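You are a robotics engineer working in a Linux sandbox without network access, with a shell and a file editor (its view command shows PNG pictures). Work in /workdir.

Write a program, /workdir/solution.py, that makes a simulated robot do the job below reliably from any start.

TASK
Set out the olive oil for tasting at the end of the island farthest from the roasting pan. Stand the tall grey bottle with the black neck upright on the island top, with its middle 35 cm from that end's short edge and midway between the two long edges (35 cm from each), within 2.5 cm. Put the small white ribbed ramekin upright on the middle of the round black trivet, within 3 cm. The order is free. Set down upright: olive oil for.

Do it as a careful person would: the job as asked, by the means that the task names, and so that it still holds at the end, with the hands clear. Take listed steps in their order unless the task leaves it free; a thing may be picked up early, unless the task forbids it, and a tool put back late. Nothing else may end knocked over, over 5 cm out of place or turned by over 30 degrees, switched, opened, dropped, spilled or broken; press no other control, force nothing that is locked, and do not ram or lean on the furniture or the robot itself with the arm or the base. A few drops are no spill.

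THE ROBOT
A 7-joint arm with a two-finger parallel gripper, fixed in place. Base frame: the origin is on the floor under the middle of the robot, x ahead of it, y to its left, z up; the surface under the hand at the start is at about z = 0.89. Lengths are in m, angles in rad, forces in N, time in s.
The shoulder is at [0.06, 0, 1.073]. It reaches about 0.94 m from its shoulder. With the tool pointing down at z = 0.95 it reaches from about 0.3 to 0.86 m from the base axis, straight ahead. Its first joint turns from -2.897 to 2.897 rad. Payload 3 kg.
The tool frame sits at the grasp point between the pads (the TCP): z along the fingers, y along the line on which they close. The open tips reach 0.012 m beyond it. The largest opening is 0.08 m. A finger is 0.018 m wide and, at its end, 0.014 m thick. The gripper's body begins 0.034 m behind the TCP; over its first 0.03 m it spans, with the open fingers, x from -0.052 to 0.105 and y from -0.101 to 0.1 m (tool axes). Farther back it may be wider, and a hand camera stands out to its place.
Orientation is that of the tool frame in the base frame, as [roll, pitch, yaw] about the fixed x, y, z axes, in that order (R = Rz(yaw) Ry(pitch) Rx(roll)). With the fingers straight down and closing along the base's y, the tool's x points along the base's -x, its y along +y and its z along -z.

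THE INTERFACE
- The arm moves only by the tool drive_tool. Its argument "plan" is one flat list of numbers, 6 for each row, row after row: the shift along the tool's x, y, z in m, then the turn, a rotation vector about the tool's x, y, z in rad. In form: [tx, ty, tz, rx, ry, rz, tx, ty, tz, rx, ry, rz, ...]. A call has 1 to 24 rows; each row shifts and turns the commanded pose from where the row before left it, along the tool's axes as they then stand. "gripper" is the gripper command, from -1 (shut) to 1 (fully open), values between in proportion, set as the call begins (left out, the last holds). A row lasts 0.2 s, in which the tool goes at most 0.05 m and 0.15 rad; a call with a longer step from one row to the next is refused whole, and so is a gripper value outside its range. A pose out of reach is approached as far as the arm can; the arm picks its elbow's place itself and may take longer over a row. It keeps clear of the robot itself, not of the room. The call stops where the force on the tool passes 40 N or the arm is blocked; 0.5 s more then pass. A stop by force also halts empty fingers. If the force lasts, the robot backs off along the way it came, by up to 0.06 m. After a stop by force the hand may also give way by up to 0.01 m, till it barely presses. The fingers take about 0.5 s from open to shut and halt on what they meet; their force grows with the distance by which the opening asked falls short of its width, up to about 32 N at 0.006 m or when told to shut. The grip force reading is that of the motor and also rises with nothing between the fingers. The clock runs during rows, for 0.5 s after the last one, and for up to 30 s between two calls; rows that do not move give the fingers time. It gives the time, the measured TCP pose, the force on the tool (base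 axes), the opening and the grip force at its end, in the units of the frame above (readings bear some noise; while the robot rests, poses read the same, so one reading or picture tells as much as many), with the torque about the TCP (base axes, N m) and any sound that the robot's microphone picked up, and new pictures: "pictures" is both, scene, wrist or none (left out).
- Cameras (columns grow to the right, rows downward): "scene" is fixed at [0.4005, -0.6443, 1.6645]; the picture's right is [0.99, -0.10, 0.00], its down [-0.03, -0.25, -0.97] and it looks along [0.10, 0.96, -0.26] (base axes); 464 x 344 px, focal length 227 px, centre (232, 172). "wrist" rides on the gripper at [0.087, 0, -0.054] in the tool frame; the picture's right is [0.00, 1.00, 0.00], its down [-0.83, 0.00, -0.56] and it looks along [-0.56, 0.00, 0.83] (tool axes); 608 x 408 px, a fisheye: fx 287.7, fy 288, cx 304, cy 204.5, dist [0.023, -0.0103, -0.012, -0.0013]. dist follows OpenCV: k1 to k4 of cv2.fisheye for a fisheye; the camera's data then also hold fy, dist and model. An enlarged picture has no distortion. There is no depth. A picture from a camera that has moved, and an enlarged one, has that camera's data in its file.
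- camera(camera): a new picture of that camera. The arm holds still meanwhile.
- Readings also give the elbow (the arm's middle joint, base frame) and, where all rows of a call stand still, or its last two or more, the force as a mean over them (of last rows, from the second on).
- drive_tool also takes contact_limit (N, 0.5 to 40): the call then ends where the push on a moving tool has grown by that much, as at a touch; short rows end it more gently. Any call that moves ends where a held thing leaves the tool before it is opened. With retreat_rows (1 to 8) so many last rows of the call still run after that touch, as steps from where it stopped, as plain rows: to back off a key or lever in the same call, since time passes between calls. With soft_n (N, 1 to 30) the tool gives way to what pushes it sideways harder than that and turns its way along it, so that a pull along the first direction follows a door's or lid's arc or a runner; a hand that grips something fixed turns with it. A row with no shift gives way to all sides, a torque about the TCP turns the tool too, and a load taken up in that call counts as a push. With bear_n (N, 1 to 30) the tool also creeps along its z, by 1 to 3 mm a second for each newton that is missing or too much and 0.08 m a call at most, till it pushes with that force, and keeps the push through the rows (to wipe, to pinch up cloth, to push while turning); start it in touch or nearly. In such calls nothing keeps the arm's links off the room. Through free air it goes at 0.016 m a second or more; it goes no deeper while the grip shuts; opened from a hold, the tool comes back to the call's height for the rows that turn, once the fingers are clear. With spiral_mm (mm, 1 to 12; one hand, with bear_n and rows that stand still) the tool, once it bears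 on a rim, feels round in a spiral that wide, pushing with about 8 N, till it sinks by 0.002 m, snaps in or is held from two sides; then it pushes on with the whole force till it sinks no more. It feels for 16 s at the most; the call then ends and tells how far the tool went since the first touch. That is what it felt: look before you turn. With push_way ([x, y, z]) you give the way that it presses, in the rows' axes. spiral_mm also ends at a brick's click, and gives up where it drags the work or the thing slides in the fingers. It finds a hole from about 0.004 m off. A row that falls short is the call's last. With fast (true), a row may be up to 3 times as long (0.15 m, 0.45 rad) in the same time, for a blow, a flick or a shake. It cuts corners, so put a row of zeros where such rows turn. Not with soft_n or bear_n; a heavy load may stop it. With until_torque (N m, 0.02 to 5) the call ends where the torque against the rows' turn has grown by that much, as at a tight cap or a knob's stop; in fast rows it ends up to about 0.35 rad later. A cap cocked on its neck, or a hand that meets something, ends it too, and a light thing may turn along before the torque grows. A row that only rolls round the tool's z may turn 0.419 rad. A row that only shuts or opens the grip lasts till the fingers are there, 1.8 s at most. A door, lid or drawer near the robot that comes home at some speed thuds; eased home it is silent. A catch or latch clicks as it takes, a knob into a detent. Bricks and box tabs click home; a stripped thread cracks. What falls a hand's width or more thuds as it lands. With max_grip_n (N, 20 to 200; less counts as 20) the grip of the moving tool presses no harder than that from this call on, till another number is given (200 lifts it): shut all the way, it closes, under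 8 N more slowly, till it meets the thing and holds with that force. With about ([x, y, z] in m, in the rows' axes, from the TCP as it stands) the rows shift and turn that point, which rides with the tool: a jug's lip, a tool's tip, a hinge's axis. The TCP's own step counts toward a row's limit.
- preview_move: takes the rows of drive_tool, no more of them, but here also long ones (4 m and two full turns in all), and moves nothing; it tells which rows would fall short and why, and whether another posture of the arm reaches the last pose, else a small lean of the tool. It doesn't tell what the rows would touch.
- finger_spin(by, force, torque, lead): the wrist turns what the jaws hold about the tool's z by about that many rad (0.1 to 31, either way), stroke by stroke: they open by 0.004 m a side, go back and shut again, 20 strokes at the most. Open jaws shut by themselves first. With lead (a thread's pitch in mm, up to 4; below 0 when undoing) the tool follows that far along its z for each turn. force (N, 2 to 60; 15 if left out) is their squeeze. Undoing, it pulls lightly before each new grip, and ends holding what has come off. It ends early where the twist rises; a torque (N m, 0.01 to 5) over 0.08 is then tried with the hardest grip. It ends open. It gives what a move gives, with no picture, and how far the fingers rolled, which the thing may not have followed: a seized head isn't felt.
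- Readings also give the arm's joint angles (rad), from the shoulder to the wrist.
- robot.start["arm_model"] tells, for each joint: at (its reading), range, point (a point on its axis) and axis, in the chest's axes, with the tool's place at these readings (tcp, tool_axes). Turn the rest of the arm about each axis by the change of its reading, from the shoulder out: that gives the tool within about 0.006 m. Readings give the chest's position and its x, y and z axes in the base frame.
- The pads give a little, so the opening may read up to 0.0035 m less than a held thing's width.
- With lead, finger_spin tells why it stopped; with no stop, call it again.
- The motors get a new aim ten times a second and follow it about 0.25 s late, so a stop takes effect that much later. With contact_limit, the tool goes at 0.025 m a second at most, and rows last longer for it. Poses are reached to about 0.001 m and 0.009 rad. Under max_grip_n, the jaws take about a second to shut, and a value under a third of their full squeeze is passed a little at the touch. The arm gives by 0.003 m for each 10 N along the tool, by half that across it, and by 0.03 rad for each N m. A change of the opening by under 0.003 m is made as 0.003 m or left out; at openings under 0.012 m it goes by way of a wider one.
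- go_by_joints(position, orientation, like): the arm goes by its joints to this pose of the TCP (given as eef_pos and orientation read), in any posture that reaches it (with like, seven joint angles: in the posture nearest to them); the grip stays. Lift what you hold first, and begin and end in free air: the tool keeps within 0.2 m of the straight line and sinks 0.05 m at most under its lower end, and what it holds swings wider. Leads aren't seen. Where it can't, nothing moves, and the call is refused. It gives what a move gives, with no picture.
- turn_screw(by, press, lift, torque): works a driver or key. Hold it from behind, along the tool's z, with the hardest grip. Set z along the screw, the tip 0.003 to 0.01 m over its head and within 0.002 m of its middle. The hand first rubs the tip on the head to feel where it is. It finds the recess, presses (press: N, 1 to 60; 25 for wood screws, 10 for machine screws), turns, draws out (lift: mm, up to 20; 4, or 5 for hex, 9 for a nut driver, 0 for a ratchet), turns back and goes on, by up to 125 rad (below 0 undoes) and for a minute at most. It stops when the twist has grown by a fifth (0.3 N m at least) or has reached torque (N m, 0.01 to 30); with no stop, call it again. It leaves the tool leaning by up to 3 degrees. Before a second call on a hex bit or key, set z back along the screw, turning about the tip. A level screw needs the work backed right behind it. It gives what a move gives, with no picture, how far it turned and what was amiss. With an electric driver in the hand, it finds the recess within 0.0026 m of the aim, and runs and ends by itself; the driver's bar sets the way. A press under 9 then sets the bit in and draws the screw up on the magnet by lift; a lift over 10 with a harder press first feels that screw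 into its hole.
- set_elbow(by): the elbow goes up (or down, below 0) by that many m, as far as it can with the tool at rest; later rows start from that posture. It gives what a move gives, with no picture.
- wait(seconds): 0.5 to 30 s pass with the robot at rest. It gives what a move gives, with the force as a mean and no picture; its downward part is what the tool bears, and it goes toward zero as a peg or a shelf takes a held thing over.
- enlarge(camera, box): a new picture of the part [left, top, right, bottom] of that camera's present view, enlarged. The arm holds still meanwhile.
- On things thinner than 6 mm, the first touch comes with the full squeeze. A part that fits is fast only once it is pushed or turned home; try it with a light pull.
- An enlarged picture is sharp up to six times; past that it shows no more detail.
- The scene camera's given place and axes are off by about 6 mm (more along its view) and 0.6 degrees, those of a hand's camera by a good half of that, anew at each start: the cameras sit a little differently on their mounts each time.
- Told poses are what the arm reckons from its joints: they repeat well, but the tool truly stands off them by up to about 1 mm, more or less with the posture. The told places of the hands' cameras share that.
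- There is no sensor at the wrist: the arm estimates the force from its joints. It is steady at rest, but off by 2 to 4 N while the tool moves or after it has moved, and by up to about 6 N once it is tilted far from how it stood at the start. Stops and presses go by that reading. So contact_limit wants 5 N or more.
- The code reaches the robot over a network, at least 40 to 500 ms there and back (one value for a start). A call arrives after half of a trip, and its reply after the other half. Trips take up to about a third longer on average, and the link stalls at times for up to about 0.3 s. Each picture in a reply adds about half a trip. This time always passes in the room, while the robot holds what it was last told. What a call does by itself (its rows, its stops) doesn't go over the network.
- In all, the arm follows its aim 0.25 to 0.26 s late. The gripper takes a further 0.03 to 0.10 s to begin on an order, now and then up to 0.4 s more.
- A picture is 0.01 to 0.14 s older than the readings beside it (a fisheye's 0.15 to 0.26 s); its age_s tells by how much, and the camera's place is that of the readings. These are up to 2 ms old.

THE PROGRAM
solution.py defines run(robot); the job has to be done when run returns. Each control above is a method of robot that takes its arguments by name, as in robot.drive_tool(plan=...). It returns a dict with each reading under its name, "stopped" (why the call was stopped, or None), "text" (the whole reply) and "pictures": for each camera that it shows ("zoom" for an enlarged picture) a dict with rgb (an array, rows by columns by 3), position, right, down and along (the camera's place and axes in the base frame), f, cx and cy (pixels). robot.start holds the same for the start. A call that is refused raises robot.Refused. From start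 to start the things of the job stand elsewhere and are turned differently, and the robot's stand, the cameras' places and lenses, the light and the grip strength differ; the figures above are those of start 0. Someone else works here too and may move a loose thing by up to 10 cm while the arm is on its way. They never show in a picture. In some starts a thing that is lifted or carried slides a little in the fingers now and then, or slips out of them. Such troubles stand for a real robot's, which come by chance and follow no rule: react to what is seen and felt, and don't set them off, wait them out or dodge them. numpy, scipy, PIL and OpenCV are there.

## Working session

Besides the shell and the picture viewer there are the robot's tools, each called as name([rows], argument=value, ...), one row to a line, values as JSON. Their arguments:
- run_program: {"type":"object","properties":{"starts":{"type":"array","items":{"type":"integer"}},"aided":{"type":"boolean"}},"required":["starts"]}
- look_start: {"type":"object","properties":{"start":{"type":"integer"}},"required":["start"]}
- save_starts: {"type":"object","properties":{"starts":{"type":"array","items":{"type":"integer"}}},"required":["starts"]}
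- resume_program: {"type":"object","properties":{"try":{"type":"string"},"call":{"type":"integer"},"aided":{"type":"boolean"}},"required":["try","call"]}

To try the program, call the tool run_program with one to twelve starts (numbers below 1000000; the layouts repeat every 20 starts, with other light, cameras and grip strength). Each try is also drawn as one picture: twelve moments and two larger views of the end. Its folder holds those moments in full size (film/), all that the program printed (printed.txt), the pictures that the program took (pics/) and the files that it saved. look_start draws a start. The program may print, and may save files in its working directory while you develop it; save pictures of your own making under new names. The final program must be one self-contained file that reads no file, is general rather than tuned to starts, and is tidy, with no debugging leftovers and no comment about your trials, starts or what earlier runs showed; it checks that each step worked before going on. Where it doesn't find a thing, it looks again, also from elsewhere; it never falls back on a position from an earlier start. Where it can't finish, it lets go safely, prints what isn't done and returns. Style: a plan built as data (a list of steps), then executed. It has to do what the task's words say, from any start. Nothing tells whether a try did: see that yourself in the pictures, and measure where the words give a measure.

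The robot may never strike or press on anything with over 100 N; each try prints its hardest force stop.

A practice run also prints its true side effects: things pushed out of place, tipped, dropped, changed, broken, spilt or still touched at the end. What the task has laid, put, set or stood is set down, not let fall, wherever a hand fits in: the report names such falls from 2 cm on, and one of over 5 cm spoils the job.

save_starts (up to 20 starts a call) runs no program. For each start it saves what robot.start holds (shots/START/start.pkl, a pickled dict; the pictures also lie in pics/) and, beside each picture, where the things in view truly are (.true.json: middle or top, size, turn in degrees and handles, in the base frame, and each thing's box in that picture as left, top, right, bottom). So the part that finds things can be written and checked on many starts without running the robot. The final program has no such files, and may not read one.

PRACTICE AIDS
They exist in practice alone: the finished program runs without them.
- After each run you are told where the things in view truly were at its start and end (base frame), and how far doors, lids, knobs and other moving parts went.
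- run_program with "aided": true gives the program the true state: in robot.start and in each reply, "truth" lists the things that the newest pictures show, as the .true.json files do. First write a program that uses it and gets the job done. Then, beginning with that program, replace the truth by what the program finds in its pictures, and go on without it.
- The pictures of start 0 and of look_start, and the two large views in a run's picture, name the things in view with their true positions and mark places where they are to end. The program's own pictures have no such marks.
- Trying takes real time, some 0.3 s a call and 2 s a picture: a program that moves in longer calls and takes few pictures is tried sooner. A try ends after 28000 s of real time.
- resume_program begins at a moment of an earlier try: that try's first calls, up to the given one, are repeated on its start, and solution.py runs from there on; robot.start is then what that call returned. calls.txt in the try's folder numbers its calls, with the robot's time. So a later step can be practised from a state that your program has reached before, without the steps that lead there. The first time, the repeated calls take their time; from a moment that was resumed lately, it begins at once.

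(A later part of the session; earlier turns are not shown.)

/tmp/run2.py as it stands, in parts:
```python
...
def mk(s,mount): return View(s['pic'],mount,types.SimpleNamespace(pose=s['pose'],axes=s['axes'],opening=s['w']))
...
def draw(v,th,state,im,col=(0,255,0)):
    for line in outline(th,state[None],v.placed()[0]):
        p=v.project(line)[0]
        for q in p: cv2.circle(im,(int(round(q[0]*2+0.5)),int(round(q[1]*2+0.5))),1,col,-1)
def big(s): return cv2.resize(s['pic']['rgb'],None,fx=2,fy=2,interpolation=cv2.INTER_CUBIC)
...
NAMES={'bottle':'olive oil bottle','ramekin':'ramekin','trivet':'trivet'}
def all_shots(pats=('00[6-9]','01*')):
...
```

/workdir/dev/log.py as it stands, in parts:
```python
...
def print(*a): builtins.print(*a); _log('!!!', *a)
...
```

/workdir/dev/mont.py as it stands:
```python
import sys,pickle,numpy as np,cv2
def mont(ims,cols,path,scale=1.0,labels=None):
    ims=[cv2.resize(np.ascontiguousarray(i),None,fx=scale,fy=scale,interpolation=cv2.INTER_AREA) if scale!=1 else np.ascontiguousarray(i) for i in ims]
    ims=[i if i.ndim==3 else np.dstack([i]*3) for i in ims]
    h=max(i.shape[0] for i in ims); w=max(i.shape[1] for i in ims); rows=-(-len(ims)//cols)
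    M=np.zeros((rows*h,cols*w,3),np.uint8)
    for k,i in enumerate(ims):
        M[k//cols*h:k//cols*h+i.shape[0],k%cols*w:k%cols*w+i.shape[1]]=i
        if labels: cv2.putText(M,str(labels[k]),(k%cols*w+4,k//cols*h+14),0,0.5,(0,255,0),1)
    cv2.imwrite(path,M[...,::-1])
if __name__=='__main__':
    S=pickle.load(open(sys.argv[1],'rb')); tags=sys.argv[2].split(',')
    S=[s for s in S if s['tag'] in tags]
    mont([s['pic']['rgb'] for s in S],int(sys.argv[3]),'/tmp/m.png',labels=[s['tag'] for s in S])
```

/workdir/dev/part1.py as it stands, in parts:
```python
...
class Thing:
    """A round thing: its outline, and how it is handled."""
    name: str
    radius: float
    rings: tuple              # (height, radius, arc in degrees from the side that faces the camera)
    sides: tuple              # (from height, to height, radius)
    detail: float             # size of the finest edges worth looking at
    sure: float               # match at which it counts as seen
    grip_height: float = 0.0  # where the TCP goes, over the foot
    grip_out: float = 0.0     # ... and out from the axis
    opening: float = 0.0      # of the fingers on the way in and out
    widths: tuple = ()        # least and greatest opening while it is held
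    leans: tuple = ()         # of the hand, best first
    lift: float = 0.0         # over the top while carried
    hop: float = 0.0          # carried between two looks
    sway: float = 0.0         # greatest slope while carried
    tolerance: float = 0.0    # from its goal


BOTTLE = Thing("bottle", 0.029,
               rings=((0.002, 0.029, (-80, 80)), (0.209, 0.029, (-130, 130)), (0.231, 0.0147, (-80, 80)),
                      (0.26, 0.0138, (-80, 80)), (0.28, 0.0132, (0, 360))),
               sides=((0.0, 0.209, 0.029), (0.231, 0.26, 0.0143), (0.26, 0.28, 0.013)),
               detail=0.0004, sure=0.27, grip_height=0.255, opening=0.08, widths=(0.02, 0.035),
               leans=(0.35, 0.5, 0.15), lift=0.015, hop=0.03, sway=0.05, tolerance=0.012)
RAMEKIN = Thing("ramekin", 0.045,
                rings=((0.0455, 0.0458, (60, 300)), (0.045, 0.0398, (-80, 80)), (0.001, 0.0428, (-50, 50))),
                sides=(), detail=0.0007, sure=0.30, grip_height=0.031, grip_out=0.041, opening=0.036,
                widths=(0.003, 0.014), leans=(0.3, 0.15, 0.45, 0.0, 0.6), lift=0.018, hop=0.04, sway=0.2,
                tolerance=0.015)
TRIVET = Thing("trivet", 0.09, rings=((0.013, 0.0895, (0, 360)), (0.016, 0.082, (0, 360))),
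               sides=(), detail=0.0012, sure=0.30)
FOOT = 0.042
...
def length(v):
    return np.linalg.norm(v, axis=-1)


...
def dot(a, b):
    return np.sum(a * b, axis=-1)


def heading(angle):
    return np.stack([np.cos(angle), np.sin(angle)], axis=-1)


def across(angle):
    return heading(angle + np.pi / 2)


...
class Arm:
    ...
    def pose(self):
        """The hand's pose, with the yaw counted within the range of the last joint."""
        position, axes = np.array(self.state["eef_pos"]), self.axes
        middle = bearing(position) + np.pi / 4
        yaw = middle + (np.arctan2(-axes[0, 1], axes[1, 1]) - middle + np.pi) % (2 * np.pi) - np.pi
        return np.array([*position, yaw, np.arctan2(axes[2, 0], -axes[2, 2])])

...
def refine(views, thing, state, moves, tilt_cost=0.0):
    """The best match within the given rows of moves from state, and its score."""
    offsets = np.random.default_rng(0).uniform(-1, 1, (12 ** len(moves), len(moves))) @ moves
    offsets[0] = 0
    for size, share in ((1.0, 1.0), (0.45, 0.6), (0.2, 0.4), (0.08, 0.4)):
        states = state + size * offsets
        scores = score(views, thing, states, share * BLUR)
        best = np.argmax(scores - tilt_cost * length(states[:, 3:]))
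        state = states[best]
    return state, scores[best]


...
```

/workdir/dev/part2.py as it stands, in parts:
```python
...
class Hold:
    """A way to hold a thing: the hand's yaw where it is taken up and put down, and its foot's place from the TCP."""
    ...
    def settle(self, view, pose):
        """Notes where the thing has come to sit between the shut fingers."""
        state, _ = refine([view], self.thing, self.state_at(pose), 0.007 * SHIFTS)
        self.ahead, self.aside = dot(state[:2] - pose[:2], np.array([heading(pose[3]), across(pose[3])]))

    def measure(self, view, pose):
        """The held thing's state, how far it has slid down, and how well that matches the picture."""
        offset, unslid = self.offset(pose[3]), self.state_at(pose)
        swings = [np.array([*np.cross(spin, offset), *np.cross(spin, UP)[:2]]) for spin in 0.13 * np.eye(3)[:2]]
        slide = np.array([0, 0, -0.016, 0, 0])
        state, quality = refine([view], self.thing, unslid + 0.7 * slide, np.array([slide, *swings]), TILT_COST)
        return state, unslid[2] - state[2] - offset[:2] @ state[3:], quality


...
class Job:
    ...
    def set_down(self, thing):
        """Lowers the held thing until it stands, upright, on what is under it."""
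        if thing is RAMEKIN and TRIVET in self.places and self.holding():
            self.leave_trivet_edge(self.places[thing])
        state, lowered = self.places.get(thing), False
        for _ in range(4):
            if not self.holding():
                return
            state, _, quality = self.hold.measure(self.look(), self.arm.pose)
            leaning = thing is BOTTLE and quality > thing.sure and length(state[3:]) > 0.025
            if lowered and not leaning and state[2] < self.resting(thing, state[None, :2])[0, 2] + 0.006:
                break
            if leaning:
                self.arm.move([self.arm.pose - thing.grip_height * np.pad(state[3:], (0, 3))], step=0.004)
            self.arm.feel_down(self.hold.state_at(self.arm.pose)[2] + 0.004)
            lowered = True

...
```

```bash
cd /workdir && cat > /tmp/t.py <<'EOF'
H=None; R=[]
for name,k,s in all_shots():
    if not s['held']: H=None; continue
    th=BOTTLE if s['held']=='bottle' else RAMEKIN
    if not th.widths[0]<s['w']<th.widths[1]: continue
    t=s['truth'][NAMES[th.name]]; v=mk(s,s['mount']); pose=s['pose']
    if H is None:
        side=np.sign(dot(np.array(t['centre'][:2])-pose[:2],across(pose[3])))
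        H=Hold(th,pose[4],None,side*th.grip_out); H.settle(v,pose); z0=pose[2]-t['centre'][2]; continue
    row=[th.name,name,k,t['tilt'],pose[2]-t['centre'][2]-z0]
    for TILT_COST in (0,0.4,0.8):
        state,sl,q=H.measure(v,pose); row.append((np.degrees(length(state[3:])),sl,q,length(state[:2]+state[3:]*(0.14 if th is BOTTLE else .023)-t['centre'][:2])))
    R.append(row)
for n in('bottle','ramekin'):
    r=[x for x in R if x[0]==n]; tilt=np.array([x[3] for x in r]); tsl=np.array([x[4] for x in r])
    for j,c in enumerate((0,.4,.8)):
        m=np.array([x[5+j] for x in r]); up=tilt<=(1 if n=='bottle' else 6); ns=tsl<(0.003 if n=='bottle' else 0.006)
        print(n,c,len(r),'tilt when upright 50/95/100',np.percentile(m[up,0],[50,95,100]),'slide when none',1000*np.percentile(m[ns,1],[0,50,95,100]),'q',np.percentile(m[:,2],[0,5,50]),'xy',1000*np.percentile(m[:,3],[50,95,100]))
        print('   tilted (true, found)',[(int(a),round(float(b),1)) for a,b in zip(tilt[~up],m[~up,0])])
        print('   slid (true, found)',[(round(1000*a),round(1000*b)) for a,b in zip(tsl[~ns],m[~ns,1])])
EOF
cat dev/part1.py dev/part2.py dev/data.py /tmp/t.py > /tmp/run2.py && time python /tmp/run2.py
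```

```text
bottle 0 113 tilt when upright 50/95/100 [0.539 1.165 2.761] slide when none [-2.329  0.222  2.199  6.625] q [0.391 0.454 0.531] xy [1.501 3.242 4.272]
   tilted (true, found) [(3, 6.9), (3, 6.0), (6, 6.3), (5, 6.3), (7, 6.7), (7, 6.6), (4, 6.8), (4, 6.7), (2, 1.7)]
   slid (true, found) [(15, 1), (15, 1), (17, 10), (17, 12), (11, 10), (13, 10), (12, 10), (17, 12), (17, 12), (3, 7), (3, 6), (4, 8), (4, 8), (16, 15), (17, 14), (17, 14), (16, 15), (14, 11), (14, 11), (4, 5), (5, 5), (5, 4), (5, 4), (5, 5), (16, 15), (16, 12), (16, 12), (3, 4), (4, 4), (4, 4), (4, 3), (18, 17), (18, 15), (18, 18)]
bottle 0.4 113 tilt when upright 50/95/100 [0.491 1.005 1.472] slide when none [-2.329  0.255  2.123  6.625] q [0.391 0.454 0.531] xy [1.473 3.024 3.719]
   tilted (true, found) [(3, 6.9), (3, 6.0), (6, 6.2), (5, 5.9), (7, 6.7), (7, 6.6), (4, 5.1), (4, 4.7), (2, 1.7)]
   slid (true, found) [(15, 1), (15, 1), (17, 11), (17, 13), (11, 10), (13, 10), (12, 10), (17, 12), (17, 12), (3, 7), (3, 6), (4, 8), (4, 8), (16, 15), (17, 14), (17, 14), (16, 15), (14, 11), (14, 11), (4, 5), (5, 5), (5, 4), (5, 5), (5, 5), (16, 15), (16, 13), (16, 13), (3, 4), (4, 4), (4, 4), (4, 3), (18, 17), (18, 17), (18, 18)]
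bottle 0.8 113 tilt when upright 50/95/100 [0.436 0.937 1.366] slide when none [-2.983  0.204  2.195  6.537] q [0.388 0.453 0.53 ] xy [1.476 2.992 3.687]
   tilted (true, found) [(3, 6.6), (3, 5.9), (6, 6.2), (5, 5.8), (7, 6.6), (7, 6.5), (4, 5.0), (4, 4.7), (2, 1.5)]
   slid (true, found) [(15, 1), (15, 1), (17, 12), (17, 13), (11, 10), (13, 10), (12, 10), (17, 12), (17, 12), (3, 7), (3, 6), (4, 8), (4, 8), (16, 15), (17, 14), (17, 15), (16, 15), (14, 11), (14, 11), (4, 5), (5, 4), (5, 4), (5, 5), (5, 5), (16, 15), (16, 13), (16, 13), (3, 4), (4, 4), (4, 4), (4, 3), (18, 17), (18, 17), (18, 18)]
ramekin 0 120 tilt when upright 50/95/100 [4.071 6.826 9.014] slide when none [-6.35  -1.534  1.547  3.559] q [0.48  0.517 0.6  ] xy [2.111 4.919 5.773]
   tilted (true, found) []
   slid (true, found) [(26, 24), (26, 24), (30, 28), (15, 14), (15, 16), (17, 23), (17, 27)]
ramekin 0.4 120 tilt when upright 50/95/100 [3.394 6.333 7.384] slide when none [-3.54  -0.649  2.705  3.724] q [0.499 0.523 0.596] xy [2.098 4.769 5.703]
   tilted (true, found) []
   slid (true, found) [(26, 25), (26, 25), (30, 29), (15, 15), (15, 16), (17, 24), (17, 24)]
ramekin 0.8 120 tilt when upright 50/95/100 [2.843 6.117 6.738] slide when none [-3.575 -0.299  2.898  3.769] q [0.445 0.499 0.59 ] xy [2.016 4.752 5.415]
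   tilted (true, found) []
   slid (true, found) [(26, 25), (26, 28), (30, 30), (15, 14), (15, 16), (17, 16), (17, 14)]
real	0m56.830s
user	0m56.384s
sys	0m0.549s
```

```bash
cd /workdir && python - <<'EOF'
s=open('dev/part1.py').read()
s=s.replace("sure=0.27, grip_height=0.255","sure=0.34, grip_height=0.255").replace("sure=0.30, grip_height=0.031","sure=0.45, grip_height=0.031").replace("detail=0.0012, sure=0.30","detail=0.0012, sure=0.40")
open('dev/part1.py','w').write(s)
s=open('dev/part2.py').read()
s=s.replace("TILT_COST)","tilt_cost=0.5)")
open('dev/part2.py','w').write(s)
EOF
cat > /tmp/t.py <<'EOF'
H=None; ims=[]; labs=[]
for name,k,s in all_shots():
    if s['held']!='bottle': H=None; continue
    th=BOTTLE
    t=s['truth'][NAMES[th.name]]; v=mk(s,s['mount']); pose=s['pose']
    if H is None:
        H=Hold(th,pose[4],None,0); H.settle(v,pose); z0=pose[2]-t['centre'][2]; continue
    tsl=pose[2]-t['centre'][2]-z0
    if tsl<0.002 and t['tilt']<2: continue
    state,sl,q=H.measure(v,pose)
    if abs(sl-tsl)>0.0045 or abs(np.degrees(length(state[3:]))-t['tilt'])>2.5:
        print(name,k,s['tag'],tsl,t,state,sl,q,s['w'],pose,H.ahead,H.aside)
        im=big(s); im=(255*(im/255.)**0.6).astype(np.uint8); draw(v,BOTTLE,state,im); ims.append(im[250:,400:820]); labs.append(f'{name} {k}')
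mont(ims,4,'/tmp/m.png',labels=labs)
EOF
cat dev/part1.py dev/part2.py dev/data.py /tmp/t.py > /tmp/run2.py && time python /tmp/run2.py
```

```text
004_start2 26 b_carry 0.01540000000000008 {'name': 'olive oil bottle', 'centre': [0.057, 0.363, 1.031], 'size': [0.058, 0.058, 0.28], 'yaw': -93.0, 'tilt': 3, 'foot_top_z': [0.889, 1.173]} [0.046 0.346 0.015 0.062 0.103] 0.001038514337888909 0.3907942 0.0274 [0.062 0.373 1.161 4.753 0.344] 0.0009290213167633277 -0.0005183877343204544
004_start2 27 b_down 0.015300000000000091 {'name': 'olive oil bottle', 'centre': [0.056, 0.363, 1.031], 'size': [0.058, 0.058, 0.28], 'yaw': -93.0, 'tilt': 3, 'foot_top_z': [0.889, 1.173]} [0.046 0.349 0.015 0.055 0.088] 0.0009402147789705315 0.40858507 0.0272 [0.061 0.372 1.161 4.751 0.349] 0.0009290213167633277 -0.0005183877343204544
004_start9 10 b_carry 0.017099999999999893 {'name': 'olive oil bottle', 'centre': [0.202, 0.519, 1.03], 'size': [0.058, 0.058, 0.28], 'yaw': -26.0, 'tilt': 0, 'foot_top_z': [0.89, 1.17]} [0.202 0.515 0.006 0.002 0.017] 0.011346276835051707 0.3933786 0.0269 [0.203 0.523 1.162 4.45  0.349] 0.0038384797541036178 0.0013371846703206368
004_start9 26 b_carry 0.017099999999999893 {'name': 'olive oil bottle', 'centre': [0.24, 0.579, 1.032], 'size': [0.058, 0.058, 0.28], 'yaw': -31.0, 'tilt': 6, 'foot_top_z': [0.889, 1.175]} [0.23  0.567 0.007 0.078 0.074] 0.011586412586622156 0.5681203 0.0271 [0.25  0.589 1.164 4.402 0.349] 0.0035536416742063424 0.001486882417924273
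004_start9 27 b_down 0.017199999999999882 {'name': 'olive oil bottle', 'centre': [0.243, 0.578, 1.032], 'size': [0.058, 0.058, 0.28], 'yaw': -31.0, 'tilt': 5, 'foot_top_z': [0.89, 1.174]} [0.236 0.564 0.007 0.057 0.085] 0.011820715152880749 0.5347 0.0269 [0.25  0.59  1.164 4.402 0.351] 0.0035536416742063424 0.001486882417924273
real	0m6.435s
user	0m6.385s
sys	0m0.212s
```

View /tmp/m.png

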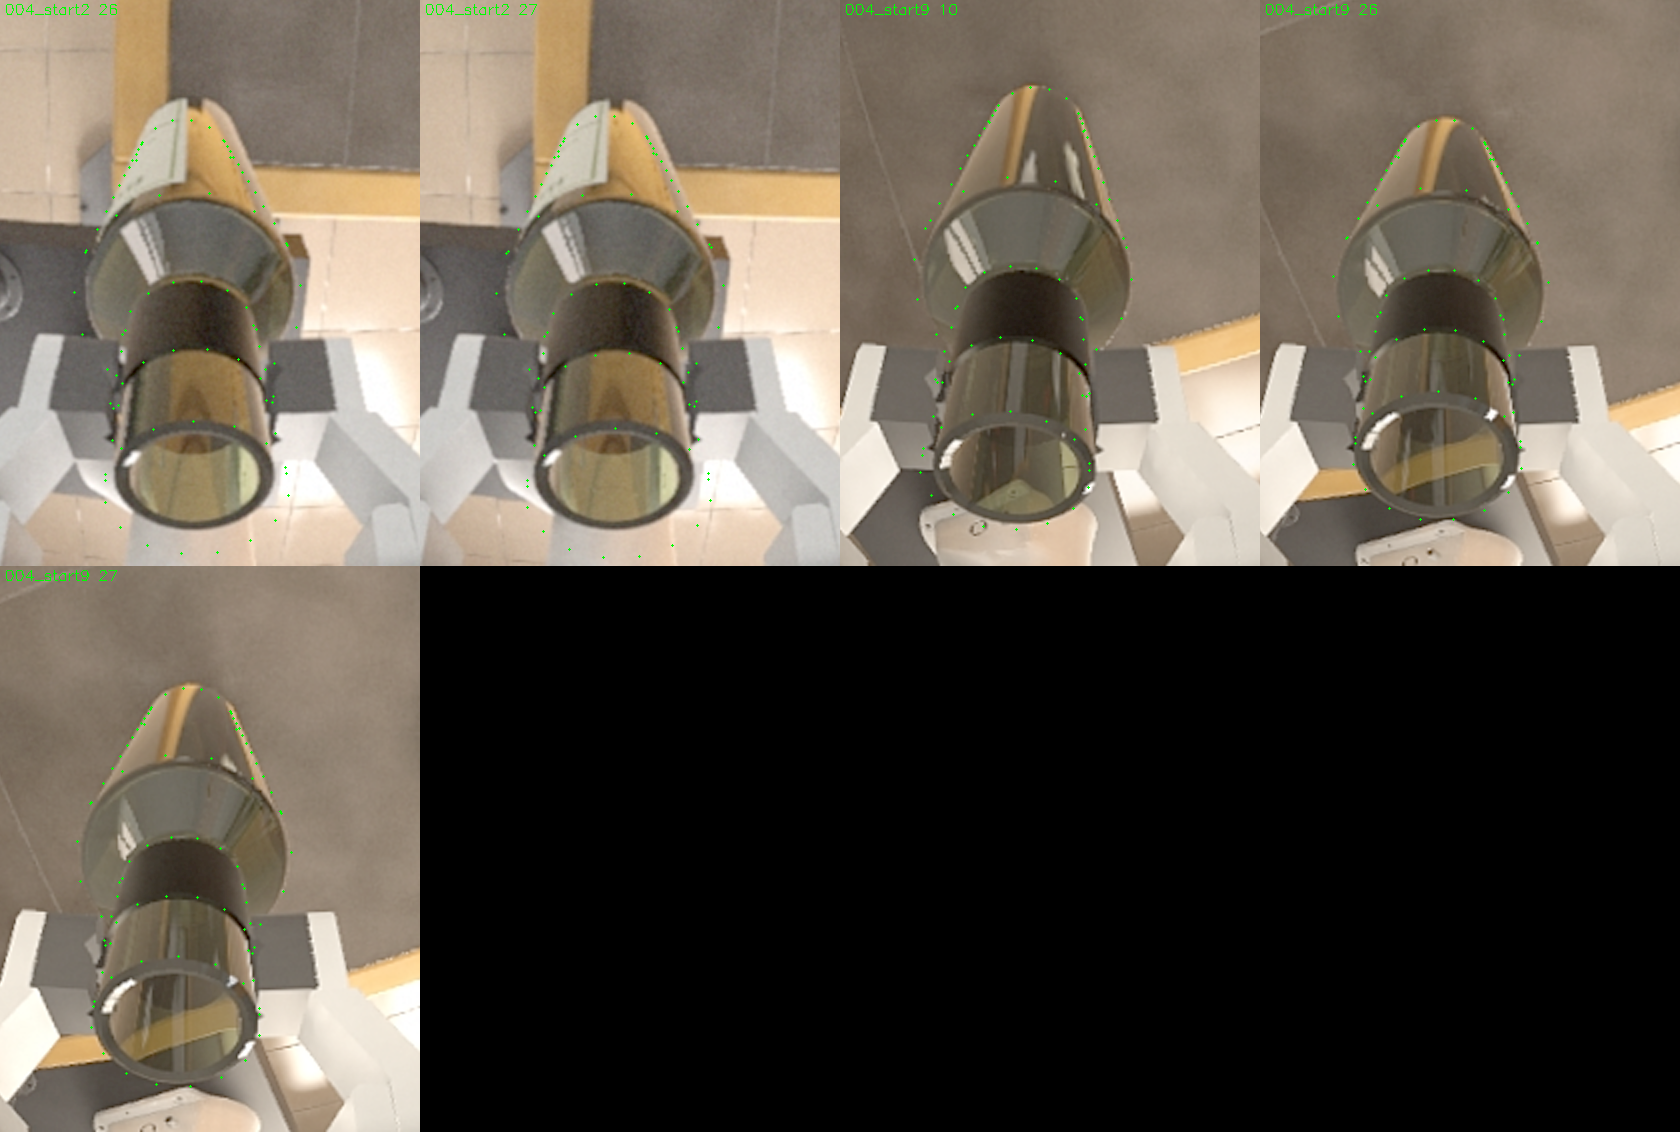

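```bash
cd /workdir && python - <<'EOF'
s=open('dev/part1.py').read()
s=s.replace("(12 ** len(moves), len(moves))","(10 * 4 ** len(moves), len(moves))")
s=s.replace("((1.0, 1.0), (0.45, 0.6), (0.2, 0.4), (0.08, 0.4))","((1.0, 1.0), (0.55, 0.7), (0.3, 0.5), (0.15, 0.4), (0.07, 0.4))")
open('dev/part1.py','w').write(s)
s=open('dev/part2.py').read()
s=s.replace('''        slide = np.array([0, 0, -0.016, 0, 0])
        state, quality = refine([view], self.thing, unslid + 0.7 * slide, np.array([slide, *swings]), tilt_cost=0.5)
''','''        slide, creep = np.array([0, 0, -0.014, 0, 0]), np.pad(0.004 * heading(pose[3]), (0, 3))
        moves = np.array([slide, creep, *swings])
        state, quality = refine([view], self.thing, unslid + 0.7 * slide, moves, tilt_cost=0.5)
''')
open('dev/part2.py','w').write(s)
EOF
cat > /tmp/held.py <<'EOF'
H=None; R=[]; T=[]
for name,k,s in all_shots():
    if not s['held']: H=None; continue
    th=BOTTLE if s['held']=='bottle' else RAMEKIN
    if not th.widths[0]<s['w']<th.widths[1]: continue
    t=s['truth'][NAMES[th.name]]; v=mk(s,s['mount']); pose=s['pose']
    if H is None:
        side=np.sign(dot(np.array(t['centre'][:2])-pose[:2],across(pose[3])))
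        H=Hold(th,pose[4],None,side*th.grip_out); H.settle(v,pose); z0=pose[2]-t['centre'][2]; continue
    row=[th.name,name,k,t['tilt'],pose[2]-t['centre'][2]-z0]
    t0=time.time(); state,sl,q=H.measure(v,pose); T.append(time.time()-t0); row.append((np.degrees(length(state[3:])),sl,q,length(state[:2]+state[3:]*(0.14 if th is BOTTLE else .023)-t['centre'][:2])))
    R.append(row)
print('time',np.mean(T))
for n in('bottle','ramekin'):
    r=[x for x in R if x[0]==n]; tilt=np.array([x[3] for x in r]); tsl=np.array([x[4] for x in r])
    m=np.array([x[5] for x in r]); up=tilt<=(1 if n=='bottle' else 6); ns=tsl<(0.003 if n=='bottle' else 0.006)
    print(n,len(r),'tilt when upright 50/95/100',np.percentile(m[up,0],[50,95,100]),'slide when none',1000*np.percentile(m[ns,1],[0,50,95,100]),'q',np.percentile(m[:,2],[0,5,50]),'xy',1000*np.percentile(m[:,3],[50,95,100]))
    print('   tilted (true, found)',[(int(a),round(float(b),1)) for a,b in zip(tilt[~up],m[~up,0])])
    print('   slid (true, found)',[(round(1000*a),round(1000*b)) for a,b in zip(tsl[~ns],m[~ns,1])])
EOF
cat dev/part1.py dev/part2.py dev/data.py /tmp/held.py > /tmp/run2.py && time python /tmp/run2.py
```

```text
time 0.1660541853679608
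bottle 113 tilt when upright 50/95/100 [0.464 1.052 1.597] slide when none [-4.068  0.885  3.193  5.332] q [0.455 0.471 0.54 ] xy [1.505 3.305 4.302]
   tilted (true, found) [(3, 4.7), (3, 4.4), (6, 5.7), (5, 5.2), (7, 6.6), (7, 6.5), (4, 4.3), (4, 3.9), (2, 1.9)]
   slid (true, found) [(15, 14), (15, 14), (17, 19), (17, 16), (11, 13), (13, 13), (12, 12), (17, 16), (17, 15), (3, 3), (3, 6), (4, 5), (4, 4), (16, 14), (17, 14), (17, 14), (16, 14), (14, 10), (14, 11), (4, 6), (5, 4), (5, 3), (5, 3), (5, 5), (16, 20), (16, 18), (16, 18), (3, 6), (4, 4), (4, 6), (4, 4), (18, 21), (18, 20), (18, 19)]
ramekin 120 tilt when upright 50/95/100 [2.987 6.073 7.963] slide when none [-3.683  0.07   8.683 12.481] q [0.494 0.542 0.62 ] xy [2.212 4.574 8.266]
   tilted (true, found) []
   slid (true, found) [(26, 26), (26, 26), (30, 22), (15, 15), (15, 16), (17, 23), (17, 25)]
real	0m42.324s
user	0m41.549s
sys	0m0.536s
```

```bash
cd /workdir && python - <<'EOF'
s=open('dev/part1.py').read()
s=s.replace('''    sway: float = 0.0         # greatest slope while carried
''','''    sway: float = 0.0         # greatest slope while carried
    creep: float = 0.0        # how far it can roll across the pads
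''').replace("hop=0.03, sway=0.05, tolerance=0.012","hop=0.03, sway=0.05, creep=0.004, tolerance=0.012")
open('dev/part1.py','w').write(s)
s=open('dev/part2.py').read()
s=s.replace("np.pad(0.004 * heading(pose[3]), (0, 3))","np.pad(self.thing.creep * heading(pose[3]), (0, 3))")
s=s.replace("length(state[3:]) > 0.025","length(state[3:]) > 0.035")
s=s.replace("        state, lowered = self.places.get(thing), False\n","        lowered = False\n")
open('dev/part2.py','w').write(s)
EOF
cat dev/part1.py dev/part2.py dev/data.py /tmp/held.py > /tmp/run2.py && time python /tmp/run2.py; cat dev/part1.py dev/part2.py dev/log.py > solution.py
```

```text
time 0.1665323077353285
bottle 113 tilt when upright 50/95/100 [0.464 1.052 1.597] slide when none [-4.068  0.885  3.193  5.332] q [0.455 0.471 0.54 ] xy [1.505 3.305 4.302]
   tilted (true, found) [(3, 4.7), (3, 4.4), (6, 5.7), (5, 5.2), (7, 6.6), (7, 6.5), (4, 4.3), (4, 3.9), (2, 1.9)]
   slid (true, found) [(15, 14), (15, 14), (17, 19), (17, 16), (11, 13), (13, 13), (12, 12), (17, 16), (17, 15), (3, 3), (3, 6), (4, 5), (4, 4), (16, 14), (17, 14), (17, 14), (16, 14), (14, 10), (14, 11), (4, 6), (5, 4), (5, 3), (5, 3), (5, 5), (16, 20), (16, 18), (16, 18), (3, 6), (4, 4), (4, 6), (4, 4), (18, 21), (18, 20), (18, 19)]
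ramekin 120 tilt when upright 50/95/100 [3.205 6.207 6.845] slide when none [-3.638 -0.576  2.358  3.486] q [0.488 0.522 0.593] xy [2.096 4.803 5.559]
   tilted (true, found) []
   slid (true, found) [(26, 24), (26, 25), (30, 28), (15, 15), (15, 16), (17, 24), (17, 25)]
real	0m42.407s
user	0m41.411s
sys	0m0.442s
```

run_program(starts=[2,9,12,13,14,17,18,16], aided=true)

```text
start 2: the program ran to its end; ended at 298 s after 243 calls; force stops 0; side effects: none; picture: runs/007_start2/film.png
truly, at the start (base frame, m): olive oil bottle middle [0.03, 0.341, 1.03], turned -94.0 degrees; island near end top [0.42, 0.76, 0.89], turned -90.0 degrees; ramekin middle [0.342, 0.549, 0.913], turned 39.0 degrees; trivet top [0.75, 0.455, 0.908], turned -128.0 degrees; dial middle [0.1, 0.66, 0.938], turned to 0.0 degrees (shut 0.0, open 355.0); kitchen timer middle [0.1, 0.66, 0.907], turned -10.0 degrees
truly, at the end (base frame, m): olive oil bottle middle [0.351, 0.661, 1.03], turned -108.0 degrees; island near end top [0.42, 0.76, 0.89], turned -90.0 degrees; ramekin middle [0.748, 0.456, 0.931], turned 41.0 degrees; trivet top [0.75, 0.455, 0.908], turned -128.0 degrees
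truly, parts that move: dial turns from 0 (shut) to 355 (open) degrees: 0 at the start, 0 to 0 on the way, 0 at the end; kitchen scale tare button slides from 0 (shut) to 2 (open) mm: -0 at the start, -0 to -0 on the way, -0 at the end
carry ramekin: it has shifted in the fingers
carry bottle: it has shifted in the fingers
carry bottle: it has shifted in the fingers
lift bottle: it has shifted in the fingers
carry bottle: it has shifted in the fingers
carry ramekin: it has shifted in the fingers
Done: the bottle at its place on the island.
Done: the ramekin on the middle of the trivet.

start 9: the program ran to its end; ended at 195 s after 134 calls; force stops 0; side effects: none; picture: runs/007_start9/film.png
truly, at the start (base frame, m): olive oil bottle middle [0.179, 0.489, 1.03], turned -24.0 degrees; island near end top [0.37, 0.76, 0.89], turned -90.0 degrees; ramekin middle [0.432, 0.507, 0.913], turned 145.0 degrees; trivet top [0.806, 0.474, 0.908], turned 130.0 degrees; dial middle [0.05, 0.66, 0.938], turned to 0.0 degrees (shut 0.0, open 355.0); kitchen timer middle [0.05, 0.66, 0.907], turned -10.0 degrees
truly, at the end (base frame, m): olive oil bottle middle [0.3, 0.664, 1.03], turned -32.0 degrees; island near end top [0.37, 0.76, 0.89], turned -90.0 degrees; ramekin middle [0.81, 0.474, 0.931], turned 139.0 degrees; trivet top [0.806, 0.474, 0.908], turned 130.0 degrees
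truly, parts that move: dial turns from 0 (shut) to 355 (open) degrees: 0 at the start, 0 to 0 on the way, 0 at the end; kitchen scale tare button slides from 0 (shut) to 2 (open) mm: -0 at the start, -0 to -0 on the way, -0 at the end; towel drawer slides from 0 (shut) to 400 (open) mm: 0 at the start, 0 to 0 on the way, 0 at the end; cutlery drawer slides from 0 (shut) to 400 (open) mm: 0 at the start, 0 to 0 on the way, 0 at the end
lift bottle: it has shifted in the fingers
Done: the bottle at its place on the island.
Done: the ramekin on the middle of the trivet.

start 12: the program ran to its end; ended at 142 s after 131 calls; force stops 0; side effects: none; picture: runs/007_start12/film.png
truly, at the start (base frame, m): olive oil bottle middle [0.431, 0.598, 1.03], turned 147.0 degrees; island near end top [0.587, 0.559, 0.89], turned -135.0 degrees; ramekin middle [0.334, 0.393, 0.913], turned -21.0 degrees; trivet top [0.714, 0.106, 0.908], turned 31.0 degrees; dial middle [0.29, 0.714, 0.938], turned to 0.0 degrees (shut 0.0, open 355.0); kitchen timer middle [0.29, 0.714, 0.907], turned -55.0 degrees
truly, at the end (base frame, m): olive oil bottle middle [0.467, 0.532, 1.03], turned 141.0 degrees; island near end top [0.587, 0.559, 0.89], turned -135.0 degrees; ramekin middle [0.71, 0.104, 0.931], turned -30.0 degrees; trivet top [0.714, 0.106, 0.908], turned 31.0 degrees
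truly, parts that move: dial turns from 0 (shut) to 355 (open) degrees: 0 at the start, 0 to 0 on the way, 0 at the end; kitchen scale tare button slides from 0 (shut) to 2 (open) mm: -0 at the start, -0 to -0 on the way, -0 at the end; towel drawer slides from 0 (shut) to 400 (open) mm: 0 at the start, 0 to 0 on the way, 0 at the end; cutlery drawer slides from 0 (shut) to 400 (open) mm: 0 at the start, 0 to 0 on the way, 0 at the end
carry ramekin: it has shifted in the fingers
Done: the bottle at its place on the island.
Done: the ramekin on the middle of the trivet.

start 13: the program ran to its end; ended at 146 s after 135 calls; force stops 0; side effects: none; picture: runs/007_start13/film.png
truly, at the start (base frame, m): olive oil bottle middle [0.054, 0.498, 1.03], turned 30.0 degrees; island near end top [0.42, 0.71, 0.89], turned -90.0 degrees; ramekin middle [0.266, 0.5, 0.913], turned 163.0 degrees; trivet top [0.567, 0.441, 0.908], turned -20.0 degrees; trivet middle [0.567, 0.441, 0.899], turned -20.0 degrees
truly, at the end (base frame, m): olive oil bottle middle [0.349, 0.608, 1.03], turned 32.0 degrees; island near end top [0.42, 0.71, 0.89], turned -90.0 degrees; ramekin middle [0.566, 0.438, 0.931], turned 157.0 degrees; trivet top [0.567, 0.441, 0.908], turned -20.0 degrees
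truly, parts that move: dial turns from 0 (shut) to 355 (open) degrees: 0 at the start, 0 to 0 on the way, 0 at the end; kitchen scale tare button slides from 0 (shut) to 2 (open) mm: -0 at the start, -0 to -0 on the way, -0 at the end
approach ramekin: it has been moved
approach ramekin: it has been moved
Done: the bottle at its place on the island.
Done: the ramekin on the middle of the trivet.

start 14: the program ran to its end; ended at 192 s after 142 calls; force stops 0; side effects: none; picture: runs/007_start14/film.png
truly, at the start (base frame, m): olive oil bottle middle [0.016, 0.485, 1.03], turned 131.0 degrees; island near end top [0.32, 0.71, 0.89], turned -90.0 degrees; ramekin middle [0.329, 0.466, 0.913], turned -37.0 degrees; trivet top [0.701, 0.488, 0.908], turned 9.0 degrees; dial middle [0.0, 0.61, 0.938], turned to 0.0 degrees (shut 0.0, open 355.0)
truly, at the end (base frame, m): olive oil bottle middle [0.247, 0.613, 1.03], turned 123.0 degrees; island near end top [0.32, 0.71, 0.89], turned -90.0 degrees; ramekin middle [0.699, 0.487, 0.931], turned -34.0 degrees; trivet top [0.701, 0.488, 0.908], turned 9.0 degrees
truly, parts that move: dial turns from 0 (shut) to 355 (open) degrees: 0 at the start, 0 to 0 on the way, 0 at the end; kitchen scale tare button slides from 0 (shut) to 2 (open) mm: -0 at the start, -0 to -0 on the way, -0 at the end; towel drawer slides from 0 (shut) to 400 (open) mm: 0 at the start, 0 to 0 on the way, 0 at the end; cutlery drawer slides from 0 (shut) to 400 (open) mm: 0 at the start, 0 to 0 on the way, 0 at the end
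carry bottle: it has shifted in the fingers
Done: the bottle at its place on the island.
Done: the ramekin on the middle of the trivet.

start 17: the program ran to its end; ended at 130 s after 106 calls; force stops 0; side effects: none; picture: runs/007_start17/film.png
truly, at the start (base frame, m): olive oil bottle middle [0.198, 0.499, 1.03], turned -75.0 degrees; island near end top [0.42, 0.76, 0.89], turned -90.0 degrees; ramekin middle [0.439, 0.436, 0.913], turned -109.0 degrees; trivet top [0.628, 0.488, 0.908], turned -170.0 degrees; dial middle [0.1, 0.66, 0.938], turned to 0.0 degrees (shut 0.0, open 355.0); kitchen timer middle [0.1, 0.66, 0.907], turned -10.0 degrees
truly, at the end (base frame, m): olive oil bottle middle [0.349, 0.659, 1.03], turned -87.0 degrees; island near end top [0.42, 0.76, 0.89], turned -90.0 degrees; ramekin middle [0.626, 0.486, 0.931], turned -117.0 degrees; trivet top [0.628, 0.488, 0.908], turned -170.0 degrees
truly, parts that move: dial turns from 0 (shut) to 355 (open) degrees: 0 at the start, 0 to 0 on the way, 0 at the end; kitchen scale tare button slides from 0 (shut) to 2 (open) mm: -0 at the start, -0 to -0 on the way, -0 at the end; towel drawer slides from 0 (shut) to 400 (open) mm: 0 at the start, 0 to 0 on the way, 0 at the end; cutlery drawer slides from 0 (shut) to 400 (open) mm: 0 at the start, 0 to 0 on the way, 0 at the end
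Done: the bottle at its place on the island.
Done: the ramekin on the middle of the trivet.

start 18: the program ran to its end; ended at 195 s after 163 calls; force stops 0; side effects: none; picture: runs/007_start18/film.png
truly, at the start (base frame, m): olive oil bottle middle [0.029, 0.52, 1.03], turned 29.0 degrees; island near end top [0.37, 0.76, 0.89], turned -90.0 degrees; ramekin middle [0.367, 0.512, 0.913], turned -98.0 degrees; trivet top [0.712, 0.444, 0.908], turned -23.0 degrees; trivet middle [0.712, 0.444, 0.899], turned -23.0 degrees
truly, at the end (base frame, m): olive oil bottle middle [0.298, 0.663, 1.03], turned 20.0 degrees; ramekin middle [0.709, 0.445, 0.931], turned -86.0 degrees; trivet top [0.712, 0.444, 0.908], turned -23.0 degrees
truly, parts that move: dial turns from 0 (shut) to 355 (open) degrees: 0 at the start, 0 to 0 on the way, 0 at the end; kitchen scale tare button slides from 0 (shut) to 2 (open) mm: -0 at the start, -0 to -0 on the way, -0 at the end
carry ramekin: it has shifted in the fingers
carry ramekin: it has shifted in the fingers
Done: the bottle at its place on the island.
Done: the ramekin on the middle of the trivet.

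start 16: the program ran to its end; ended at 173 s after 133 calls; force stops 0; side effects: none; picture: runs/007_start16/film.png
truly, at the start (base frame, m): olive oil bottle middle [0.004, 0.5, 1.03], turned -73.0 degrees; ramekin middle [0.259, 0.42, 0.913], turned -5.0 degrees; trivet top [0.776, 0.444, 0.908], turned -142.0 degrees
truly, at the end (base frame, m): olive oil bottle middle [0.303, 0.662, 1.03], turned -72.0 degrees; ramekin middle [0.771, 0.446, 0.931], turned -11.0 degrees; trivet top [0.776, 0.444, 0.908], turned -142.0 degrees
truly, parts that move: dial turns from 0 (shut) to 355 (open) degrees: 0 at the start, 0 to 0 on the way, 0 at the end; kitchen scale tare button slides from 0 (shut) to 2 (open) mm: -0 at the start, -0 to -0 on the way, -0 at the end
Done: the bottle at its place on the island.
Done: the ramekin on the middle of the trivet.
```

```bash
cd /workdir && cat > dev/brief.sh <<'EOF'
#!/bin/bash
# prints the log around setbacks
sed -e 's/(array(//; s/]), /] /; s/stopped in row \([0-9]*\): \(.\{40\}\).*/stop r\1 \2/' runs/$1/log.txt | cut -c1-190 | grep -B${2:-2} -A${3:-9} '!!! [a-z]'
EOF
chmod +x dev/brief.sh; dev/brief.sh 007_start2 1 8; grep -h "cannot follow" runs/007*/log.txt | wc -l; grep -h "  hold" runs/007*/log.txt
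```

```text
   #18 held [0.645 0.478 0.026 0.005 0.008] slide 0.005 q 0.44 w 0.0052 F [-1.2, 0.1, -2.5] true [0.645, 0.478] 5, 0.023)
!!! carry ramekin: it has shifted in the fingers
== set_down_r t 73.8 [0.657 0.44  0.952 3.485 0.298]
   #19 held [ 0.714  0.461  0.03  -0.156  0.03 ] slide -0.001 q 0.49 w 0.0049 F [0.1, 1.5, -4.1] true [0.71 , 0.463] 9, 0.017)
   move short [0.72  0.424 0.95  3.485 0.3  ] to [0.721 0.424 0.917 3.485 0.3  ] stop r3 the force on the tool changed by as much
   #20 held [ 0.714  0.462  0.027 -0.155  0.015] slide -0.000 q 0.49 w 0.0049 F [-1.1, 0.8, -3.8] true [0.71 , 0.463] 9, 0.015)
   move short [0.72  0.424 0.949 3.486 0.298] to [0.72  0.424 0.917 3.485 0.3  ] stop r3 the force on the tool changed by as much
   #21 held [ 0.713  0.462  0.027 -0.141  0.021] slide -0.001 q 0.48 w 0.0049 F [-0.7, 0.5, -1.9] true [0.71 , 0.463] 8, 0.015)
   move short [0.721 0.424 0.949 3.485 0.297] to [0.72  0.424 0.917 3.486 0.298] stop r3 the force on the tool changed by as much
   #22 held [ 0.713  0.46   0.027 -0.125  0.05 ] slide -0.003 q 0.46 w 0.0049 F [0.0, 1.5, -3.0] true [0.71 , 0.462] 8, 0.015)
--
   #29 held [ 0.039  0.346 -0.     0.002  0.002] slide 0.017 q 0.60 w 0.0301 F [-0.5, 1.5, -0.6] true [0.041, 0.347] 0, 0.0)
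!!! carry bottle: it has shifted in the fingers
== set_down_b t 111.5 [0.041 0.35  1.162 4.302 0.347]
   #30 held [ 0.04   0.346 -0.    -0.001  0.001] slide 0.017 q 0.60 w 0.0301 F [-0.5, 1.5, -0.6] true [0.041, 0.346] 0, 0.0)
   move short [0.042 0.35  1.162 4.302 0.347] to [0.041 0.35  1.141 4.302 0.347] stop r2 the force on the tool changed by as much
   #31 held [ 0.04   0.345  0.    -0.001  0.003] slide 0.016 q 0.59 w 0.0274 F [-0.7, 1.8, 0.0] true [0.041, 0.346] 0, 0.0)
== release_b t 113.9 [0.042 0.35  1.162 4.302 0.347]
   #32 search bottle 1 [0.041 0.346 0.    0.    0.   ] q 0.58 true [0.041, 0.346] 0, 0.0)
== approach_b t 117.8 [0.041 0.349 1.221 4.302 0.347]
   #33 search bottle 1 [0.04  0.346 0.    0.    0.   ] q 0.53 true [0.041, 0.346] 0, 0.0)
--
   #38 held [0.053 0.358 0.001 0.017 0.009] slide 0.014 q 0.59 w 0.0283 F [-0.7, 2.3, -0.8] true [0.058, 0.361] 0, 0.0)
!!! carry bottle: it has shifted in the fingers
== set_down_b t 132.6 [0.057 0.36  1.16  4.277 0.353]
   #39 held [ 0.056  0.361 -0.002  0.002 -0.008] slide 0.018 q 0.58 w 0.0283 F [-0.7, 2.3, -0.8] true [0.058, 0.361] 0, 0.0)
   move short [0.057 0.36  1.16  4.277 0.353] to [0.057 0.36  1.141 4.277 0.353] stop r2 the force on the tool changed by as much
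   #40 held [ 0.056  0.361 -0.002  0.001 -0.005] slide 0.017 q 0.57 w 0.0272 F [-0.5, 3.1, -0.5] true [0.058, 0.361] 0, 0.0)
== release_b t 135.0 [0.057 0.36  1.16  4.277 0.353]
   #41 search bottle 1 [0.057 0.361 0.    0.    0.   ] q 0.58 true [0.058, 0.361] 0, 0.0)
== approach_b t 138.9 [0.058 0.36  1.221 4.277 0.353]
   #42 search bottle 1 [0.056 0.361 0.    0.    0.   ] q 0.56 true [0.058, 0.361] 0, 0.0)
--
   #46 held [0.051 0.356 0.001 0.021 0.02 ] slide 0.013 q 0.59 w 0.0275 F [-1.0, 0.6, -1.2] true [0.057, 0.36 ] 0, 0.0)
!!! lift bottle: it has shifted in the fingers
== set_down_b t 152.0 [0.056 0.36  1.16  4.487 0.346]
   #47 held [0.051 0.356 0.001 0.02  0.018] slide 0.014 q 0.59 w 0.0275 F [-1.0, 0.6, -1.2] true [0.057, 0.36 ] 0, 0.0)
   move short [0.056 0.36  1.16  4.486 0.354] to [0.056 0.36  1.141 4.487 0.346] stop r4 the force on the tool changed by as much
   #48 held [ 0.056  0.36  -0.003 -0.003 -0.007] slide 0.018 q 0.56 w 0.0275 F [0.5, 1.4, -1.6] true [0.057, 0.36 ] 0, 0.0)
== release_b t 154.7 [0.056 0.36  1.16  4.486 0.354]
   #49 search bottle 1 [0.056 0.36  0.    0.    0.   ] q 0.56 true [0.057, 0.36 ] 0, 0.0)
== approach_b t 159.4 [0.056 0.36  1.219 4.488 0.354]
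   #50 search bottle 1 [0.056 0.36  0.    0.    0.   ] q 0.58 true [0.057, 0.36 ] 0, 0.0)
--
   #63 held [ 0.245  0.551  0.008 -0.    -0.001] slide 0.007 q 0.57 w 0.0277 F [-0.6, 1.4, -6.8] true [0.247, 0.551] 0, 0.009)
!!! carry bottle: it has shifted in the fingers
== set_down_b t 197.8 [0.245 0.55  1.16  4.368 0.349]
   #64 held [ 0.245  0.551  0.008  0.001 -0.   ] slide 0.007 q 0.58 w 0.0277 F [-0.6, 1.4, -6.8] true [0.247, 0.551] 0, 0.01)
   move short [0.245 0.551 1.15  4.369 0.349] to [0.245 0.55  1.141 4.368 0.349] stop r6 the force on the tool changed by as much
   #65 held [ 0.244  0.552 -0.002  0.006 -0.004] slide 0.007 q 0.60 w 0.0277 F [0.3, 1.7, -5.3] true [0.245, 0.552] 0, 0.0)
== release_b t 201.0 [0.245 0.551 1.15  4.369 0.349]
   #66 search bottle 1 [0.243 0.551 0.    0.    0.   ] q 0.64 true [0.245, 0.551] 0, 0.0)
== approach_b t 204.9 [0.246 0.55  1.21  4.367 0.349]
   #67 search bottle 1 [0.243 0.551 0.    0.    0.   ] q 0.64 true [0.245, 0.551] 0, 0.0)
--
   #88 held [0.747 0.454 0.02  0.003 0.012] slide 0.014 q 0.64 w 0.0058 F [-0.3, 3.3, 1.4] true [0.748, 0.456] 0, 0.018)
!!! carry ramekin: it has shifted in the fingers
== set_down_r t 266.1 [0.759 0.416 0.955 3.489 0.298]
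   #89 held [0.747 0.454 0.02  0.006 0.014] slide 0.014 q 0.65 w 0.0058 F [-0.3, 3.3, 1.4] true [0.748, 0.456] 0, 0.018)
   move short [0.76  0.416 0.956 3.487 0.302] to [0.759 0.416 0.917 3.489 0.298] stop r3 the force on the tool changed by as much
   #90 held [0.747 0.454 0.02  0.006 0.018] slide 0.014 q 0.66 w 0.0056 F [-0.7, 3.2, 0.7] true [0.748, 0.456] 1, 0.018)
== release_r t 268.5 [0.76  0.416 0.956 3.487 0.302]
   #91 search ramekin 1 [0.746 0.456 0.018 0.    0.   ] q 0.59 true [0.748, 0.456] 0, 0.018)
== review t 273.0 [0.759 0.417 1.014 3.488 0.302]
== find_things t 273.0 [0.759 0.417 1.014 3.488 0.302]
0
   hold 0.35 0.0 [3.15 3.15] route 5
   hold 0.3 -0.041 [2.4  3.15] route 13
   hold 0.3 -0.041 [2.65 3.15] route 11
   hold 0.35 0.0 [2.65 3.15] route 13
   hold 0.3 -0.041 [2.9  3.15] route 9
   hold 0.35 0.0 [2.9  3.15] route 11
   hold 0.35 0.0 [3.15 3.15] route 3
   hold 0.3 -0.041 [2.65 3.15] route 11
   hold 0.35 0.0 [2.65 3.15] route 13
   hold 0.45 -0.041 [2.65 3.15] route 15
   hold 0.35 0.0 [3.15 3.15] route 9
   hold 0.3 -0.041 [3.15 3.15] route 7
   hold 0.35 0.0 [2.9  3.15] route 13
   hold 0.3 -0.041 [2.65 3.15] route 11
   hold 0.3 -0.041 [2.9  3.15] route 9
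   hold 0.3 -0.041 [2.9  3.15] route 9
   hold 0.3 -0.041 [2.4 2.9] route 13
   hold 0.35 0.0 [2.65 3.15] route 17
   hold 0.35 0.0 [2.65 3.15] route 16
   hold 0.35 0.0 [2.9  3.15] route 15
   hold 0.35 0.0 [2.9  3.15] route 15
   hold 0.35 0.0 [3.15 3.15] route 7
   hold 0.3 -0.041 [2.9 2.9] route 3
   hold 0.35 0.0 [3.15 3.15] route 9
   hold 0.35 0.0 [3.15 3.15] route 9
   hold 0.6 -0.041 [2.4  2.65] route 11
```

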